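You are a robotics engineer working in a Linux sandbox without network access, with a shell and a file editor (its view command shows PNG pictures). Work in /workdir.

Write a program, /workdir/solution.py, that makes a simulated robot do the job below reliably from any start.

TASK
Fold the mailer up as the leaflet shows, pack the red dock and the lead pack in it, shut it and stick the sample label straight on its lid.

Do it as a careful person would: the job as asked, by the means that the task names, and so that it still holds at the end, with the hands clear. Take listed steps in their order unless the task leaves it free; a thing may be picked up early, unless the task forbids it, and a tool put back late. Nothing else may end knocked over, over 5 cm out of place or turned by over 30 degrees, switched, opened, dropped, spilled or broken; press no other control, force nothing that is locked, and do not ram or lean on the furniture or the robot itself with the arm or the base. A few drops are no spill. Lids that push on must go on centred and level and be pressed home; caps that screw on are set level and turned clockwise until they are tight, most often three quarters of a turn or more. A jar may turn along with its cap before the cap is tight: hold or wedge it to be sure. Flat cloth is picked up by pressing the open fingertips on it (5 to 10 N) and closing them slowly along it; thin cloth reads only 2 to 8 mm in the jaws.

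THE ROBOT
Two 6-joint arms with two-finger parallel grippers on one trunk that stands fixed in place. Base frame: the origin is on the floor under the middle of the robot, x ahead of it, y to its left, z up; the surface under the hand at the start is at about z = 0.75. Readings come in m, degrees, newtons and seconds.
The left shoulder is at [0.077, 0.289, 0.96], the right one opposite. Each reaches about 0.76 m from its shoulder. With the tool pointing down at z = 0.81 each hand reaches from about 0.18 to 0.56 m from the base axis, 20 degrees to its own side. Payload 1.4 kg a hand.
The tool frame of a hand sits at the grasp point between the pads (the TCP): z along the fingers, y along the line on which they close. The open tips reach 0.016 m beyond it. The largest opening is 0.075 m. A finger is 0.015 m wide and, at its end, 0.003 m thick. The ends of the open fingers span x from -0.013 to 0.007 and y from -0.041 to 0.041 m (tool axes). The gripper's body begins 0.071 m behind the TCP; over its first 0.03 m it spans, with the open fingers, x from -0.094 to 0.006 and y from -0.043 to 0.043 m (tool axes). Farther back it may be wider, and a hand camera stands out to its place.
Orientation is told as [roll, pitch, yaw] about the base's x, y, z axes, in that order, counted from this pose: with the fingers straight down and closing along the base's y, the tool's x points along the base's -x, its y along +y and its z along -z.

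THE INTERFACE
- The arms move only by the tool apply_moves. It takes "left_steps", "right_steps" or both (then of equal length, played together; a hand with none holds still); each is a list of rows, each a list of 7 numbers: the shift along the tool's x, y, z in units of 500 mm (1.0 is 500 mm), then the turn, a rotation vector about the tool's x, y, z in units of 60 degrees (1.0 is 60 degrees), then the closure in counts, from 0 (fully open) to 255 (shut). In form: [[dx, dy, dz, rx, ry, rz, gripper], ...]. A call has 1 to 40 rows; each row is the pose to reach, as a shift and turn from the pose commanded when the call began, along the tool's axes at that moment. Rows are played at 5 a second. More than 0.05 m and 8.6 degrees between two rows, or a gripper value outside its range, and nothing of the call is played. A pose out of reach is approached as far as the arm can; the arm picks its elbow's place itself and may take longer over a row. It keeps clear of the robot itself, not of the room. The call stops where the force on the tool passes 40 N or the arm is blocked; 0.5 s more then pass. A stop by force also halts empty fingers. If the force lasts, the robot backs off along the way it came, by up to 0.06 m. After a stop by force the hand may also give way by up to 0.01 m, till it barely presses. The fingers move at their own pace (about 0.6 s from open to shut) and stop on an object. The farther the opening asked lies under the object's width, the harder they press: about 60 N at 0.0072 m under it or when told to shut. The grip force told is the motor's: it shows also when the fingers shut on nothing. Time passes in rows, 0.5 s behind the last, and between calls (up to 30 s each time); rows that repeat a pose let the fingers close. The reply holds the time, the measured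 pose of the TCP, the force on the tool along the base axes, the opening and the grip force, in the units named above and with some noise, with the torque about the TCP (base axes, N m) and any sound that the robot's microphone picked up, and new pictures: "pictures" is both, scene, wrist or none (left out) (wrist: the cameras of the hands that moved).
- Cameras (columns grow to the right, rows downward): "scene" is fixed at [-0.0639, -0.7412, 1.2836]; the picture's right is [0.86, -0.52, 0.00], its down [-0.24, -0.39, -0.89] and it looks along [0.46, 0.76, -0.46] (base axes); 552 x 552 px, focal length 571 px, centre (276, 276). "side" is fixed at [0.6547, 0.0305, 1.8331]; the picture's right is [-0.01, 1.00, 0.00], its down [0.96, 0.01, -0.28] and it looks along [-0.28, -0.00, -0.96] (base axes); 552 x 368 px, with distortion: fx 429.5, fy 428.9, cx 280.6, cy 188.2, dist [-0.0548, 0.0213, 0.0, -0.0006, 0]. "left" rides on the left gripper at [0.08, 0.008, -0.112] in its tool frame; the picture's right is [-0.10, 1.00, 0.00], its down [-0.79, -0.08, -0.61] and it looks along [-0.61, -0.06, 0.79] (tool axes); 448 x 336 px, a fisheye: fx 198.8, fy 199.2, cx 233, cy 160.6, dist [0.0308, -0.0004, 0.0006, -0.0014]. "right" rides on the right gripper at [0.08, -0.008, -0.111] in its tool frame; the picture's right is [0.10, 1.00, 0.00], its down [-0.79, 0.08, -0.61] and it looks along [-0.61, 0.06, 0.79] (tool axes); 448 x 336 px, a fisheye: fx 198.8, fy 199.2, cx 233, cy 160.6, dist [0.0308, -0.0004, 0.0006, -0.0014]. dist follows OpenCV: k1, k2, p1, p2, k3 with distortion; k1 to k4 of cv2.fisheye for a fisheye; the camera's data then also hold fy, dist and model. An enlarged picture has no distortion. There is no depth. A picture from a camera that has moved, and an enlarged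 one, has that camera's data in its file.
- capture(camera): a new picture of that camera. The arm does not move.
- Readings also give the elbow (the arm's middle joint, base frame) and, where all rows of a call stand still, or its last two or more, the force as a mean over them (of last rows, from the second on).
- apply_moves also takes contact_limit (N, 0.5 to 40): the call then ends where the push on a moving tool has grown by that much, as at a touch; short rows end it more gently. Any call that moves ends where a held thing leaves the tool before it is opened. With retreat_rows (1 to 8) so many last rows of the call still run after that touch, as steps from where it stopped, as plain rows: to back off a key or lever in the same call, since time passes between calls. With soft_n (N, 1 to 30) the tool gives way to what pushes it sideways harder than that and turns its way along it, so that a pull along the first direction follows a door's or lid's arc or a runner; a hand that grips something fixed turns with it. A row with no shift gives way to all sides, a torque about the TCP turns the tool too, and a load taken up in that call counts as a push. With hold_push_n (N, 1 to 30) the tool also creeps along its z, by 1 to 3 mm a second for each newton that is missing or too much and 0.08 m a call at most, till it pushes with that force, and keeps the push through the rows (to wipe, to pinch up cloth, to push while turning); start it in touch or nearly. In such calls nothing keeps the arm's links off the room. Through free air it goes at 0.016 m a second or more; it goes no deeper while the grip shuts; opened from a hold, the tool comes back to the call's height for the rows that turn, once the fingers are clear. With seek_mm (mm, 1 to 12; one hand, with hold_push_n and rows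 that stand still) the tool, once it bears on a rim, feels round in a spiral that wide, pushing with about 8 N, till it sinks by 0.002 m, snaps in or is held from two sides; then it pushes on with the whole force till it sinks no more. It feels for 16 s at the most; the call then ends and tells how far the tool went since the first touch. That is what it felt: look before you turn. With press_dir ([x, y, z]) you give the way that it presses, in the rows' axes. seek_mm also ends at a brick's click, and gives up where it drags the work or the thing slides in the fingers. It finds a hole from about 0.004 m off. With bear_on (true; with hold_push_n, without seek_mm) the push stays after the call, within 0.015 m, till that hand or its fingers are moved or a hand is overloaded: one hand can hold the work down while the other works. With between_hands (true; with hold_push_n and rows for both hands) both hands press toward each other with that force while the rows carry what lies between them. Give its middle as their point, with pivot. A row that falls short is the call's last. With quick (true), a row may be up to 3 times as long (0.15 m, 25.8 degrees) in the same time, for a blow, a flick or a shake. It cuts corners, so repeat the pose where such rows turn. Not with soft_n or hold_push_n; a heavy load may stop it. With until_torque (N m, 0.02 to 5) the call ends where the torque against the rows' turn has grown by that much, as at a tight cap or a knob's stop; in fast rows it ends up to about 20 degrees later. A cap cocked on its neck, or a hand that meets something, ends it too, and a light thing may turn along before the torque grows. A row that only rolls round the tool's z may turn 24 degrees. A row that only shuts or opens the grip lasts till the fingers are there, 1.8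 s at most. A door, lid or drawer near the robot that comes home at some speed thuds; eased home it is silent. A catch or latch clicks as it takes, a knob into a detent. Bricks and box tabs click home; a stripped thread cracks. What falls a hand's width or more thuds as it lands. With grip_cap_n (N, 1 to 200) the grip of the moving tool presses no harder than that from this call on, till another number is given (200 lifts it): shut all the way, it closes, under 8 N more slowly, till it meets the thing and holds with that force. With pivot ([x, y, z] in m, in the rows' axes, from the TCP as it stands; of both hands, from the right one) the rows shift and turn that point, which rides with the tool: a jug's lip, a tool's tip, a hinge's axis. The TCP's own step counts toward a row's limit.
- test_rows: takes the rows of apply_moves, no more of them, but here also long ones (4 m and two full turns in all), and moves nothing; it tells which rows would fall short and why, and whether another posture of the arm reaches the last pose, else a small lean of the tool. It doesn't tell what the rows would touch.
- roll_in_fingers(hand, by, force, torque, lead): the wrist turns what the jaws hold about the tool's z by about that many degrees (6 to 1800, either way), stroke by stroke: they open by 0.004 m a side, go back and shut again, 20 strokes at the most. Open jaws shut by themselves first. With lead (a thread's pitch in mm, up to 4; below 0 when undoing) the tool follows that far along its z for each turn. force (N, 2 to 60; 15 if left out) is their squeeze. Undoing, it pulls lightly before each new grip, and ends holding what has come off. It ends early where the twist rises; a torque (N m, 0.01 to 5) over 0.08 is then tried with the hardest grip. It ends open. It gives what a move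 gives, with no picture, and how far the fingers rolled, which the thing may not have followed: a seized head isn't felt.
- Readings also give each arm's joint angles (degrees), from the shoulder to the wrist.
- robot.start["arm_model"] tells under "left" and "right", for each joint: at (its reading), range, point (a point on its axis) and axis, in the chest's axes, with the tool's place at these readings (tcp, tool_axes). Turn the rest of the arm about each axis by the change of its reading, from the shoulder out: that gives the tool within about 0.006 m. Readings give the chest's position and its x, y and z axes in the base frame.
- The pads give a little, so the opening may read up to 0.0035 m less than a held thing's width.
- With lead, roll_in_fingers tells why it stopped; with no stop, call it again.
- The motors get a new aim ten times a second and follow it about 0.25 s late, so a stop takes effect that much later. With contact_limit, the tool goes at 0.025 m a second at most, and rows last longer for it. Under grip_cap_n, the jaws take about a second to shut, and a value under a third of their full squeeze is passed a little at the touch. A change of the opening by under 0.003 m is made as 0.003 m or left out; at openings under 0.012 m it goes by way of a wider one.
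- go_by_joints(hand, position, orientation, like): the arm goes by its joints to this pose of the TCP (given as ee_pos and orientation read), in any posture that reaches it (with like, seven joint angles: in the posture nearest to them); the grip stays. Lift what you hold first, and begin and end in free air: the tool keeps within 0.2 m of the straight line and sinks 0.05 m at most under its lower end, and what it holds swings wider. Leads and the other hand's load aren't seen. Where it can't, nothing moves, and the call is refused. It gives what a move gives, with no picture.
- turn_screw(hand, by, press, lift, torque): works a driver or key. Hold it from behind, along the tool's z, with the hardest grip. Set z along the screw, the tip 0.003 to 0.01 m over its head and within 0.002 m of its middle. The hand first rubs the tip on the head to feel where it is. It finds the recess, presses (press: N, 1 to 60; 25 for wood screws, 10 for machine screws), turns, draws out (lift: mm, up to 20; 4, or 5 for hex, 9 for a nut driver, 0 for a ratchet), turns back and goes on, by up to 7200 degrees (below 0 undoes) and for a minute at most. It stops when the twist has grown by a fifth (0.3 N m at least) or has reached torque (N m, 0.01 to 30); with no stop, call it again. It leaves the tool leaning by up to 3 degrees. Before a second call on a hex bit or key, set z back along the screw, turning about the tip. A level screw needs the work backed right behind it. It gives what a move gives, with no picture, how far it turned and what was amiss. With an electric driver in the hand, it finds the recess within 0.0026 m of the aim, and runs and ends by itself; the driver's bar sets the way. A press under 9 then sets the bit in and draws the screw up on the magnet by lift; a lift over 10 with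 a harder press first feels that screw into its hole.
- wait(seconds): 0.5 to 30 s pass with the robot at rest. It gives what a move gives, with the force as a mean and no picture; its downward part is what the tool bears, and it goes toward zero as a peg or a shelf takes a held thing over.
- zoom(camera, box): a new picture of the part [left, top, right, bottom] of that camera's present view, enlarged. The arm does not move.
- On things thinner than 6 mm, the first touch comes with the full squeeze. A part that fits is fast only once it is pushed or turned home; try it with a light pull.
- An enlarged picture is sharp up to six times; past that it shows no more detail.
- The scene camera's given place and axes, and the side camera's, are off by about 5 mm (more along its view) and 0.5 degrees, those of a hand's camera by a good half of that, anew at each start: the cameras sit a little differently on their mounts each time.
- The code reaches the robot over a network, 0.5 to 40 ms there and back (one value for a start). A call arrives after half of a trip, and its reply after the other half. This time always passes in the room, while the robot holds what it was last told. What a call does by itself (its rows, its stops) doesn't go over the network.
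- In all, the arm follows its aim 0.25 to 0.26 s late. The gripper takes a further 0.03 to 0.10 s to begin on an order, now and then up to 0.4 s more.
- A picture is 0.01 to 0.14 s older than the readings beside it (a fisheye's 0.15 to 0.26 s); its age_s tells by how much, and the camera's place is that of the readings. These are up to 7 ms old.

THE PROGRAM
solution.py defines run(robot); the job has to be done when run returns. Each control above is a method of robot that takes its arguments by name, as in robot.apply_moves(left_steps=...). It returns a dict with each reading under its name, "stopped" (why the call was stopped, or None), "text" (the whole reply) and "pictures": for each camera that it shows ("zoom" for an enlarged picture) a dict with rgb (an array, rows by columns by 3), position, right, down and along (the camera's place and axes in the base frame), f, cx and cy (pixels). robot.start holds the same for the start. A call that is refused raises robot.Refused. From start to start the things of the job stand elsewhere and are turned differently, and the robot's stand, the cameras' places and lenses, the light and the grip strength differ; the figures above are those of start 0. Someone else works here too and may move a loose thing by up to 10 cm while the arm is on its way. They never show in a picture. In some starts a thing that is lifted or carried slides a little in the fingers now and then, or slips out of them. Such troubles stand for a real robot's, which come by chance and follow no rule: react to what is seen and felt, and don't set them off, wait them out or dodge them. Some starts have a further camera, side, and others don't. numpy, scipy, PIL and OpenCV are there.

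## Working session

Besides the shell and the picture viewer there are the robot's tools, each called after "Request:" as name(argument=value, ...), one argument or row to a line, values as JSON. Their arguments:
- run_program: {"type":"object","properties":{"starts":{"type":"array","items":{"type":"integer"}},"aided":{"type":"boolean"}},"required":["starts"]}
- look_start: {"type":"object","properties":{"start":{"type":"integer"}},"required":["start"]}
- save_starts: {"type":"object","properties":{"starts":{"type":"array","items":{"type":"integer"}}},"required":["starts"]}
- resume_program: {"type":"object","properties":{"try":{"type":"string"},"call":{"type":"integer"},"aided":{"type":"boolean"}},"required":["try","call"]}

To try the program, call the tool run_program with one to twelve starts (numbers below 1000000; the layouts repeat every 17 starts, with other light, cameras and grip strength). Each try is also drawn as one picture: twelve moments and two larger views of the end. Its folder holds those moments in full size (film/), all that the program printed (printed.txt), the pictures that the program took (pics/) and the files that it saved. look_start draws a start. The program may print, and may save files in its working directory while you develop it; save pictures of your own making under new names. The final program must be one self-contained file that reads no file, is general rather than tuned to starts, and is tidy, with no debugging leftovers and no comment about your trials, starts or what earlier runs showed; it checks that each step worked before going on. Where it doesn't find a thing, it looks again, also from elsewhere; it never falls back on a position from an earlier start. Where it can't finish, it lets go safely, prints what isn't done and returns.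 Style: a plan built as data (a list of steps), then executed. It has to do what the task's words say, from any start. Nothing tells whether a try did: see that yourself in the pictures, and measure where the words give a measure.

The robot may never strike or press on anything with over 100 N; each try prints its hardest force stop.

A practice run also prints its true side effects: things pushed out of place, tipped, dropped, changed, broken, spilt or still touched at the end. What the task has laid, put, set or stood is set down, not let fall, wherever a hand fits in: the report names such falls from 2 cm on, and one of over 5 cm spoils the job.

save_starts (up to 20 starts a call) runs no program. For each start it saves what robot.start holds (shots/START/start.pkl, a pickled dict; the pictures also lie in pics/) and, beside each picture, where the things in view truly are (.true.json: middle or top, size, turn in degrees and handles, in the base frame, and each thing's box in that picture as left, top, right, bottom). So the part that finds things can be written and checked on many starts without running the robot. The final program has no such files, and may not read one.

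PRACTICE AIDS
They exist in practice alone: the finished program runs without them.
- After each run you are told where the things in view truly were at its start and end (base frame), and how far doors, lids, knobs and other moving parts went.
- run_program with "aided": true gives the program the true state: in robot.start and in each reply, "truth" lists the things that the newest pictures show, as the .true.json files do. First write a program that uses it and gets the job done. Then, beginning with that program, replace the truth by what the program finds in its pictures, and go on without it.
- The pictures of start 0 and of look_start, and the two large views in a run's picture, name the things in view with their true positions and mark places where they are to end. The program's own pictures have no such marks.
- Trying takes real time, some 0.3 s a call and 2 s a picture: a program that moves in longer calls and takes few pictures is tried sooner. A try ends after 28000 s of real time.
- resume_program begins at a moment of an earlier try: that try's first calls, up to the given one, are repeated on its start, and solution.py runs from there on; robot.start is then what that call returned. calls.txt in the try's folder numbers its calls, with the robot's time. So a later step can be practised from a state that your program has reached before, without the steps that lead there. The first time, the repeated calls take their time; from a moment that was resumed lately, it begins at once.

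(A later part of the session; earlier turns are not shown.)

```bash
cd /workdir && ls && wc -l src/*.py && cat mk.sh && cat exp/k1.py
```

```text
__pycache__
dr.sh
dry.py
ears.py
ed.py
ends.py
exp
film.py
final.py
last.sh
lids.py
log.txt
mk.sh
mont.py
old
pic.py
pics
rolls.py
runs
shots
solution.py
src
st.py
start0
sum.sh
unused.py
v
   129 src/a_geom.py
   107 src/b_kin.py
    78 src/c_cam.py
   136 src/d_blank.py
    96 src/e_room.py
   293 src/f_rig.py
   108 src/g_acalib.py
   312 src/g_track.py
   216 src/g_zsurvey.py
   185 src/h_stroke.py
   541 src/i_fold.py
   113 src/j_lid.py
   134 src/k_pack.py
   198 src/l_label.py
   142 src/p_plan.py
  2788 total
#!/bin/bash
# ./mk.sh exp/x.py [RUN@call] : library + dev helpers + experiment
cd /workdir; cat src/[a-x]_*.py exp/dev.py $1 > solution.py; echo "RESUME='$2'" >> solution.py; python3 -m py_compile solution.py
def main(robot):
    rig=restore(robot,RESUME)[0] if RESUME else Rig(Counted(robot))
    WATCH[:]=['front','back','wing left','wing right'];TMAX[0]=1800;FILM[:]=['scene'];FILMED[:]=['shut','roll in the right']
    execute(rig,PLAN)
    clear_hands(rig);rig.wait(5);log('END',tstr(rig.reply),[(t['name'],t['centre'],t['yaw']) for t in rig.reply.get('truth',[]) if 'label' in t['name']])
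```

```bash
cd /workdir && cat src/p_plan.py && diff -r old/src_107 src | head -300
```

```text
# ---------------------------------------------------------------- the plan
# A step is tried till what its check has seen shows it done. Within a stage, a step that has come undone is done again.
Step = namedtuple('Step', 'stage name act arguments done tries check', defaults=[look])


def within_reach(room):
    return from_shoulders(room.M) < 0.65 + 0.015 * room.tried['push the blank within reach']


def bent(*names, by):
    return lambda room: max(room.folds[name] for name in names) > by


def ears_begun(room, end):
    return max(room.folds[end + ' ear ' + side] for side in SIDE) > 25


def front_stands(room):
    return room.folds['front'] > (68 if room.folds['back'] > 20 else 78) or ears_begun(room, 'front')


def back_stands(room):
    return room.folds['back'] > 66 or ears_begun(room, 'back')


def folded_in(end, side):
    """An ear that stands out over its flap holds it down, unless the walls can still give way."""
    def done(room):
        least = 83 if room.clicked and room.tried['fold in the %s %s ear' % (side, end)] < 5 else 76
        return room.folds['%s ear %s' % (end, side)] > (least if room.folds['outer ' + side] < 20 else 60)
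    return done


def kinked(side):
    return lambda room: room.folds['top ' + side] + room.folds['inner ' + side] > 14


def upright(end):
    """Less is asked of a wall after each time that it was straightened."""
    return lambda room: room.folds[end] > 85 - 8 * room.righted[end] ** 2 or room.clicked


def locked(side):
    return lambda room: side in room.clicked


def placed(purpose):
    return lambda room: purpose.__name__ in room.placed or room.carried >= 3


def packed(name):
    return lambda room: name in room.packed


PLAN = [
    Step('setup', 'find the blank', calibrate, (), lambda room: room.M is not None, 5, survey),
    Step('setup', 'push the blank within reach', shove_blank, (), within_reach, 2, survey),
    Step('walls', 'raise the front wall', raise_front, (), bent('front', by=35), 14),
    Step('walls', 'set the front wall upright', overfold_front, (), front_stands, 6),
    Step('walls', 'lift a wing', lift_wing, (), bent('wing left', 'wing right', 'back', by=31), 14),
    Step('walls', 'raise the back wall', raise_back, (), back_stands, 7),
    *[Step('walls', 'fold in the %s %s ear' % (side, end), fold_ear, (end, side), folded_in(end, side), 9) for end in ('back', 'front') for side in SIDE],
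    *[step for side in ('right', 'left') for step in (
        Step('walls', 'kink the %s flap' % side, kink_side, (side,), kinked(side), 10),
        *[Step('walls', 'straighten the %s wall' % end, right_wall, (end,), upright(end), 20) for end in ('front', 'back')],
        Step('walls', 'roll in the %s wall' % side, roll_side, (side,), locked(side), 7))],
    Step('flaps', 'bend the tuck', bend_tuck, (), bent('tuck', by=50), 4),
    *[step for side in SIDE for step in (
        Step('flaps', 'bend the %s wing' % side, bend_wing, (side,), bent('wing ' + side, by=30), 4),
        Step('flaps', 'crease the %s wing' % side, crease_wing, (side,), bent('wing ' + side, by=84), 4))],
    Step('placing', 'place the mailer for packing', place_mailer, (to_pack,), placed(to_pack), 3),
    *[Step('packing', 'pack the ' + name, pack, (name,), packed(name), 6, look_inside) for name in LOADS],
    *[Step('packing', 'crease the %s wing anew' % side, crease_wing, (side,), bent('wing ' + side, by=84), 3) for side in SIDE],
    Step('placing anew', 'place the mailer for the label', place_mailer, (to_finish,), placed(to_finish), 3),
    Step('lid', 'stand the lid up', stand_lid, (), bent('lid', by=-8), 3),
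    Step('lid', 'shut the lid', shut_lid, (), bent('lid', by=84), 3, look_at_lid),
    Step('label', 'stick the label on', stick_label, (), lambda room: room.label is not None, 4, look_at_label),
    Step('label', 'press the label down', press_label, (), lambda room: room.pressed and room.folds['lid'] > 86, 3, look_at_label),
]


def let_go(rig):
    """Draws both hands back from whatever they work on."""
    for arm in rig.arms.values():
        if arm.at_work:
            with contextlib.suppress(Trouble):
                draw_back(rig, arm)


def attempt(rig, step):
    """One try at a step, and its check. Moving the mailer to make room for it does not count as a try."""
    room, carried = rig.room, rig.room.carried
    if room.tried[step.name] >= step.tries:
        raise Trouble('no try to %s worked' % step.name)
    STEP[0] = step.name; log('##', step.name)  # DEV
    try:
        step.act(rig, *step.arguments)
    except Trouble as trouble:
        print('While trying to %s: %s.' % (step.name, trouble))
        log('TROUBLE', trouble)  # DEV
        let_go(rig)
    room.tried[step.name] += room.carried <= carried
    step.check(rig)
    if room.carried > carried and len(room.clicked) < 2:
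        survey(rig)


def execute(rig, plan):
    """Works through the plan stage by stage, and tells what is left undone."""
    for stage in dict.fromkeys(step.stage for step in plan):
        rig.room.carried = 0
        while step := next((step for step in plan if step.stage == stage and not step.done(rig.room)), None):
            try:
                attempt(rig, step)
            except Trouble as trouble:
                log('GIVEN UP', trouble)  # DEV
                return print('Stopped: %s. Not done: %s.' % (trouble, ', '.join(later.name for later in plan[plan.index(step):])))


def clear_hands(rig):
    """Puts down what a hand still holds, and takes both hands away."""
    let_go(rig)
    for arm in rig.arms.values():
        with contextlib.suppress(Trouble):
            if carrier(rig, 'label') is arm:
                return_label(rig, arm)
            elif arm.load:
                set_down(rig, putting_aside(arm, rig.room).choose(rig.room))
    for arm in rig.arms.values():
        with contextlib.suppress(Trouble):
            rig.travel(arm, home_pose(arm))
            rig.flush()


def run(robot):
    rig = Rig(robot)
    try:
        execute(rig, PLAN)
    finally:
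        clear_hands(rig)
diff -r old/src_107/e_room.py src/e_room.py
33c33,34
<         self.places, self.things, self.bench, self.unseen = {}, {}, None, BODY['trunk']
---
>         self.places, self.things, self.unseen = {}, {}, BODY['trunk']
>         self.bench = self.open = self.middle = None
37,38c38,39
<     def free_bench(self, points):
<         return map_coordinates(self.bench, np.moveaxis((points - BENCH_CORNER) / BENCH_CELL, -1, 0)[:2], order=1, mode='nearest')
---
>     def free_bench(self, points, or_air=False):
>         return map_coordinates(self.open if or_air else self.bench, np.moveaxis((points - BENCH_CORNER) / BENCH_CELL, -1, 0)[:2], order=1, mode='nearest')
diff -r old/src_107/f_rig.py src/f_rig.py
196c196
<             tight = np.maximum(self.room.crowding(balls, touching=touching), others.crowding(balls)).reshape(len(X), -1)
---
>             tight = np.max([self.room.crowding(balls, touching=touching), others.crowding(balls), near_trunk(balls)], 0).reshape(len(X), -1)
238c238
<             return np.max([strain(q - arm.offset), self.room.crowding(balls), others.crowding(balls)], 0)
---
>             return np.max([strain(q - arm.offset), self.room.crowding(balls), others.crowding(balls), near_trunk(balls)], 0)
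diff -r old/src_107/g_acalib.py src/g_acalib.py
86,90c86,91
<             rig.travel(arm, T)
<             rig.calm(arm)
<             sightings += sighting(arm, rig.hand_view(arm), M)
<             if k and not any(seen[0] is arm for seen in tips):
<                 tips += fingertips(arm, rig.hand_view(arm, TIP_BOX))
---
>             with contextlib.suppress(Trouble):
>                 rig.travel(arm, T)
>                 rig.calm(arm)
>                 sightings += sighting(arm, rig.hand_view(arm), M)
>                 if k and not any(seen[0] is arm for seen in tips):
>                     tips += fingertips(arm, rig.hand_view(arm, TIP_BOX))
diff -r old/src_107/g_zsurvey.py src/g_zsurvey.py
116a117,120
> def depth_within(mask):
>     return BENCH_CELL * (cv2.distanceTransform(np.uint8(mask), cv2.DIST_L2, 3) - cv2.distanceTransform(1 - np.uint8(mask), cv2.DIST_L2, 3))
> 
> 
118c122
<     """How far each spot of the bench lies from its edge and from all that stands on it."""
---
>     """How far each spot of the bench lies from its edge and from all that stands on it, the same with the air before it, and where it is best to work."""
126,127c130,133
<     free = cv2.morphologyEx(within & (free | ~clear.any(0)), cv2.MORPH_CLOSE, np.ones((5, 5)))
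<     room.bench = BENCH_CELL * (cv2.distanceTransform(free, cv2.DIST_L2, 3) - cv2.distanceTransform(1 - free, cv2.DIST_L2, 3))
---
>     room.bench = depth_within(cv2.morphologyEx(within & (free | ~clear.any(0)), cv2.MORPH_CLOSE, np.ones((5, 5))))
>     before = np.max([room.free_bench(share * grid) for share in np.linspace(0.3, 1, 15)], 0) < 0.012
>     room.open = depth_within((room.bench > 0) | before)
>     room.middle = min(grid[depth_within(within) > 0.08, :2], key=lambda spot: norm(spot - [0.375, 0]))
diff -r old/src_107/i_fold.py src/i_fold.py
347a348,386
> def from_shoulders(M):
>     """How far the mailer lies from the farther shoulder."""
>     return np.max([norm((M[..., :3, 3] - CHAIN[hand][0][0])[..., :2]) for hand in SIDE], 0)
> 
> 
> def unease(room, places):
>     """How badly the mailer lies at each place (x, y, yaw): near things, also on its way there, off the bench or out of reach. Its flaps may overhang if they must."""
>     rim, feet = placed_edges(all_poses(np.eye(4), room.folds), slice(None, None, 2))[0], [mm(-FLOOR_X, 0, 0), mm(0, FLOOR_Y, 0), mm(0, -FLOOR_Y, 0)]
>     fixtures, here, M = np.array([BODY['trunk'], *room.things.values()]), np.r_[room.M[:2, 3], yaw_of(room.M)], flat_pose(*places.T)
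> 
>     def from_things(places):
>         return slab_distances(fixtures, apply(flat_pose(*places.T), rim[None])).min((0, 2))
>     near_here = 0.022 - from_things(here[None])[0]
>     apart = np.min([from_things(places)] + [from_things(here + t * (places - here)) + max(near_here - 0.025 * t, 0) for t in (0.15, 0.3, 0.5, 0.75)], 0)
>     off_bench, in_doubt = ((0.018 - (room.free_bench(apply(M, rim[None]), or_air) + 0.3 * rim[:, 2]).min(1)) / 0.005 for or_air in (False, True))
>     lacking = [(0.022 - apart) / 0.008, (0.01 - apart) / 0.002, np.maximum(np.minimum(off_bench, 3), in_doubt),
>                (0.025 - room.free_bench(apply(M, [feet])).min(1)) / 0.005, (from_shoulders(M) - 0.6) / 0.02]
>     return (np.maximum(lacking, 0) ** 2).sum(0)
> 
> 
> def shove_blank(rig):
>     """A pad pushes a blank that lies out of one hand's reach toward that hand, by the end of a flap. Then it has to be found anew."""
>     room, arm, strokes = rig.room, nearest_arm(rig, rig.room.M), []
>     inward = -arm.s * EY
>     moves = shift(np.arange(0.03, 0.15, 0.005)[:, None] * (inward + 0.15 * EX))
>     move = moves[(unease(room, np.c_[(room.M @ moves)[:, :2, 3], yaw_of(room.M @ moves)]) + 200 * from_shoulders(room.M @ moves)).argmin()]
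>     for camera in (EX, -EX):
>         axes = pointing(0.06 * inward - EZ, camera)
> 
>         def at(outside, height, **more):
>             return key(mm(18, arm.s * (211.6 + outside), height), axes, SCOOP_GAP, finger=-np.sign(axes[:, 1] @ inward), half=PAD, **more)
>         parts = ([at(8, 45), at(8, 8, step=0.012)], [at(8, 0, push=-2 * EZ, step=0.002, feel=[EZ])],
>                  [at(0, 0, push=2.5 * (inward - EZ), moved=D, step=0.004) for D in (np.eye(4), move)], [at(8, 0, moved=move), at(8, 45, moved=move)])
>         strokes.append(Stroke(arm, room.M, parts, ([8 * inward, 15 * EZ], ()), ('bench',)))
>     play_alone(rig, best_of(strokes, room))
>     log('   shoved', move[:2, 3], tstr(rig.reply))  # DEV
>     room.M = None
> 
> 
352,353c391
<     rim = placed_edges(all_poses(np.eye(4), room.folds), slice(None, None, 2))[0]
<     fixtures, middle, scale = np.array([BODY['trunk'], *room.things.values()]), [0.375, 0, 0], leeway * np.array([0.04, 0.05, 8])
---
>     middle, scale = [*room.middle, 0], leeway * np.array([0.04, 0.05, 8])
359,362d396
<     def from_things(X):
<         return slab_distances(fixtures, apply(place(X), rim[None])).min((0, 2))
<     apart_here = from_things(here[None])[0]
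< 
364c398,400
<         return 20 * stroke.tightness(choices, room, moves=place(X) @ inv(room.M)).max(0) ** 2
---
>         landings = [room.free_bench(apply(place(X), k['point'])) for k in stroke.keys if len(k['feel']) == 1]
>         off_bench = sum(np.maximum((0.012 - landing) / 0.005, 0) ** 2 for landing in landings)
>         return 20 * stroke.tightness(choices, room, moves=place(X) @ inv(room.M)).max(0) ** 2 + off_bench
367,370d402
<         on_way = [from_things(here + t * (X - here)) + max(0.022 - apart_here - 0.025 * t, 0) for t in (0.15, 0.3, 0.5, 0.75)]
<         apart = np.min([from_things(X), *on_way], 0)
<         from_edge = (room.free_bench(apply(place(X), rim[None])) + 0.3 * rim[:, 2]).min(1)
<         lacking = np.maximum([(0.022 - apart) / 0.008, (0.01 - apart) / 0.002, (0.018 - from_edge) / 0.005], 0)
372c404
<         return (lacking ** 2).sum(0) + (X ** 2).sum(1) + further
---
>         return unease(room, middle + scale * X) + 20 * np.log1p((X ** 2).sum(1) / 20) + further
diff -r old/src_107/p_plan.py src/p_plan.py
7a8,11
> def within_reach(room):
>     return from_shoulders(room.M) < 0.65 + 0.015 * room.tried['push the blank within reach']
> 
> 
54c58,59
<     Step('setup', 'find the blank', calibrate, (), lambda room: room.M is not None, 3, survey),
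---
>     Step('setup', 'find the blank', calibrate, (), lambda room: room.M is not None, 5, survey),
>     Step('setup', 'push the blank within reach', shove_blank, (), within_reach, 2, survey),
```

```bash
cd /workdir && cat src/h_stroke.py
```

```text
# ---------------------------------------------------------------- strokes
PAD, TIPS = mm(5.5, 0, 0), mm(5.5, 2.5, 0)       # half the size of a pad's end and of the shut fingertips


def key(point, axes, opening=SHUT, push=NO_PUSH, folds=None, finger=0, half=TIPS, toward=-EZ, against=None, share=0.0,
        back=0.0, moved=np.eye(4), step=0.008, ways=(), feel=(), squeeze=None):
    """One moment of a stroke: the hand, turned like axes, has its fingertips at point.

    finger (1 or -1) means the inner end of one finger instead. Of a patch of that half size, the corner is meant that
    leads toward; against is a panel's slab that the fingers must stay behind. share blends the stroke's first and
    last free turn, back draws the hand back along its fingers, and moved then carries the whole pose along.
    step is how far a row goes on the way there; ways are the directions in which the work holds the hand back,
    and feel those in which a touch tells where the work truly is."""
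    return dict(point=np.array(point, float), axes=axes, opening=opening, push=wrench(push), folds=folds or {},
                finger=finger, half=half, toward=toward, against=against, share=share, back=back, moved=moved, step=step, squeeze=squeeze,
                ways=np.reshape(ways, (-1, 3)), feel=np.reshape(feel, (-1, 3)))


def overlap(k, R, p):
    """How far the fingers reach through the panel that they push."""
    balls = np.concatenate([(FINGER + [0, k['opening'] / 2, 0, 0]) * [1, s, 1, 1] for s in (1, -1) if s * k['finger'] >= 0])
    centres = apply(pose(R, p), balls[:, :3])
    beside = np.maximum((centres @ k['against'][:8, :3].T + k['against'][:8, 3]).max(-1) - 0.003, 0)
    return np.maximum(((centres - k['point']) @ k['toward'] + balls[:, 3] - 0.001 - 3 * beside).max(-1), 0)


class Stroke:
    """A hand's way, told in the frame of the work, with some freedom in how the hand is turned.

    It comes through free air, meets the work, works and leaves: four lists of keys.
    freedom holds rotation vectors (degrees) for its beginning and its end; slide holds shifts of the whole way.
    sure is how well the hand's own picture must show the mailer where it is expected.
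    A kind of stroke that has been tried again and again gives way to other kinds."""

    def __init__(self, arm, frame, parts, freedom, touching, slide=(), reach=0.03, sure=0.12):
        self.arm, self.frame, self.keys, self.touching, self.reach = arm, frame, sum(parts, []), touching, reach
        self.meets, self.works, self.leaves, _ = np.cumsum([len(part) for part in parts])
        self.freedom = [np.radians(np.reshape(f, (-1, 3))) for f in freedom]
        self.slide = np.reshape(slide, (-1, 3))
        self.size = sum(map(len, self.freedom)) + len(self.slide)
        self.x, self.price, self.kind, self.sure = np.zeros(self.size), np.full(self.size, 0.03), None, sure
        self.openings = np.array([k['opening'] for k in self.keys])

    @property
    def pushes(self):
        return np.array([k['push'] for k in self.keys]) @ np.kron(np.eye(2), self.frame[:3, :3].T)

    def poses(self, X=None):
        if X is None:
            return self.poses(self.x[None])[:, 0]
        first, change, slide = np.split(2 * np.tanh(X / 2), np.cumsum([len(f) for f in self.freedom]), 1)
        first, poses = rv(first @ self.freedom[0]), []
        for k in self.keys:
            R = (rv(k['share'] * change @ self.freedom[1]) @ first if k['share'] else first) @ k['axes']
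            corner = k['finger'] * k['opening'] / 2 * EY + k['half'] * np.tanh(8 * k['toward'] @ R)
            p = k['point'] + slide @ self.slide - turned(R, corner)
            if k['against'] is not None:
                p = p - overlap(k, R, p)[:, None] * k['toward']
            poses.append(self.frame @ k['moved'] @ pose(R, p - k['back'] * R[..., 2]))
        return np.array(poses)

    def play(self, rig, first, last=None):
        part = slice(first, last)
        if self.keys[part]:
            steps = np.array([k['step'] for k in self.keys[part]])
            rig.move(self.arm, self.poses()[part], self.openings[part], self.pushes[part], steps, 5.0)

    def come(self, rig):
        rig.travel(self.arm, self.poses()[0], self.openings[0])
        self.arm.at_work = True
        self.play(rig, 1, self.meets)

    def sight(self, rig):
        """Corrects the way by what the hand's own camera sees of the mailer."""
        rig.calm(self.arm)
        self.frame = inv(hand_error(rig, self.arm, self.sure)) @ self.frame
        self.play(rig, self.meets - 1, self.meets)
        rig.settle(self.arm, 0.0025, 2)

    def meet(self, rig):
        arm = self.arm
        for n in range(self.meets, self.works):
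            self.play(rig, n, n + 1)
            feel = self.keys[n]['feel'] @ self.frame[:3, :3].T
            for _ in range(3 * len(feel)):
                rig.flush()
                short = np.clip(feel @ (arm.pose - arm.goal)[:3, 3], -0.005, 0.005)
                self.frame = shift(short @ feel) @ self.frame
                log('    feel', (short * 1e3).round(1))  # DEV
                if short.min() > -0.001 or len(feel) > 1:
                    break
                self.play(rig, n, n + 1)

    def begin(self, rig):
        if self.tight > 0.9:
            why(self, rig.room)  # DEV
            raise NoRoom('there is no room for the %s hand' % self.arm.hand)
        self.come(rig)
        self.sight(rig)
        self.meet(rig)

    def work(self, rig):
        """Plays key by key, pushing on harder where the hand is held back. False if the hand lost its way."""
        arm, poses, extra = self.arm, self.poses(), np.zeros(3)
        for n in range(self.works, self.leaves):
            k = self.keys[n]
            ways = k['ways'] @ self.frame[:3, :3].T
            extra, rig.squeeze = ways @ extra @ ways, k['squeeze'] or rig.squeeze
            for _ in range(3 if n == self.leaves - 1 else 1):
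                rig.move(arm, poses[n], k['opening'], self.pushes[n] + wrench(extra), k['step'], 5.0)
                rig.flush()
                miss = (arm.goal - arm.pose)[:3, 3]
                log('    ', n, '@%d' % rig.robot.n, (miss @ self.frame[:3, :3] * 1e3).round(), (ways @ extra).round(1), ang(rig, *k['folds']), [round(a) for a in k['folds'].values() if np.ndim(a) == 0], ang(rig, *WATCH), 'w', round(arm.width * 1e3), round(k['opening'] * 1e3))  # DEV
                snap(rig)  # DEV
                if norm(miss) > 0.025:
                    return False
                leads = give(arm.hand, arm.aim, ways)
                extra = np.clip(ways @ extra + 0.8 * np.linalg.solve(leads * STIFFNESS @ leads.T, ways @ miss), -5, 5) @ ways
                if norm(ways @ miss) < 0.003:
                    break
        return True

    def leave(self, rig):
        if self.arm.at_work:
            self.play(rig, self.leaves)
        self.arm.at_work = False

    def bodies(self):
        return self.arm.bodies(self.poses(), self.openings, self.pushes)

    def tightness(self, X, room, others=None, weight=1.0, moves=None):
        """How tight the way is at each key: 0 with room to spare, 1 at a touch or a joint's stop."""
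        arm, tight = self.arm, []
        for n, (k, T, push) in enumerate(zip(self.keys, self.poses(X), self.pushes)):
            q = ik(arm.hand, T if moves is None else moves @ T)
            balls, led = arm_balls(arm.hand, q, k['opening']), q - arm.offset + give(arm.hand, q, push)
            touching = self.touching if self.meets <= n < len(self.keys) - 1 else ()
            leading = arm_balls(arm.hand, led, k['opening'])
            parts = [room.crowding(balls, k['folds'], touching, self.reach, moves), strain(q - arm.offset), strain(led), near_trunk(leading)]
            if k['against'] is None:
                parts.append(1 - T[:, :3, 2] @ (self.frame @ k['moved'])[:3, :3] @ k['toward'] / 0.15)
            if others is not None:
                parts += [weight * others.crowding(balls), weight * others.crowding(leading)]
            tight.append(np.max(parts, 0))
        return np.array(tight)

    def choose(self, room, others=None, weight=1.0, spread=1.0):
        """Picks the free turns that leave the most room; others is the other arm's sweep."""
        def cost(X):
            tight = self.tightness(X, room, others, weight) ** 2
            return tight.max(0) + 0.3 * tight.mean(0) + X ** 2 @ self.price
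        self.cost, self.x = search(cost, self.size, self.x, count=40, rounds=5, spread=spread)
        self.cost += np.clip(0.25 * (room.tried[self.kind] - 1), 0, 0.5) + 0.01 * room.tried[self.kind]
        self.tight = self.tightness(self.x[None], room, others).max()
        return self


def best_of(strokes, room, others=None):
    return min((s.choose(room, others) for s in strokes), key=lambda s: s.cost)


def plan_pair(room, strokes, holds):
    """The best stroke of one hand together with a hold of the other."""
    pairs, strokes = [], sorted((s.choose(room) for s in strokes), key=lambda s: s.cost)
    for attempt in range(4):
        for stroke in map(copy.copy, strokes):
            if pairs and stroke.cost > pairs[0][0] - 0.05:
                break
            hold = holds(stroke)
            if attempt % 2:
                stroke.choose(room, Sweep(hold.choose(room).bodies()), 0.2)
            for weight in (0.3, 1.0):
                hold.choose(room, Sweep(stroke.bodies()), weight, 0.8)
                stroke.choose(room, Sweep(hold.bodies()), weight, 0.7)
                if hold.tight < 0.3:
                    break
            hold.tight = hold.tightness(hold.x[None], room, Sweep(stroke.bodies())).max()
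            pairs = sorted(pairs + [(stroke.cost + hold.cost, stroke, hold)], key=lambda pair: pair[0])
        _, stroke, hold = pairs[0]
        if not 0.5 + 0.1 * attempt < max(stroke.tight, hold.tight) < 2.5 - 0.5 * attempt:
            break
    log('   plan', stroke.arm.hand, attempt, round(stroke.tight, 2), stroke.x.round(1), round(hold.tight, 2), hold.x.round(1))  # DEV
    return stroke, hold
```

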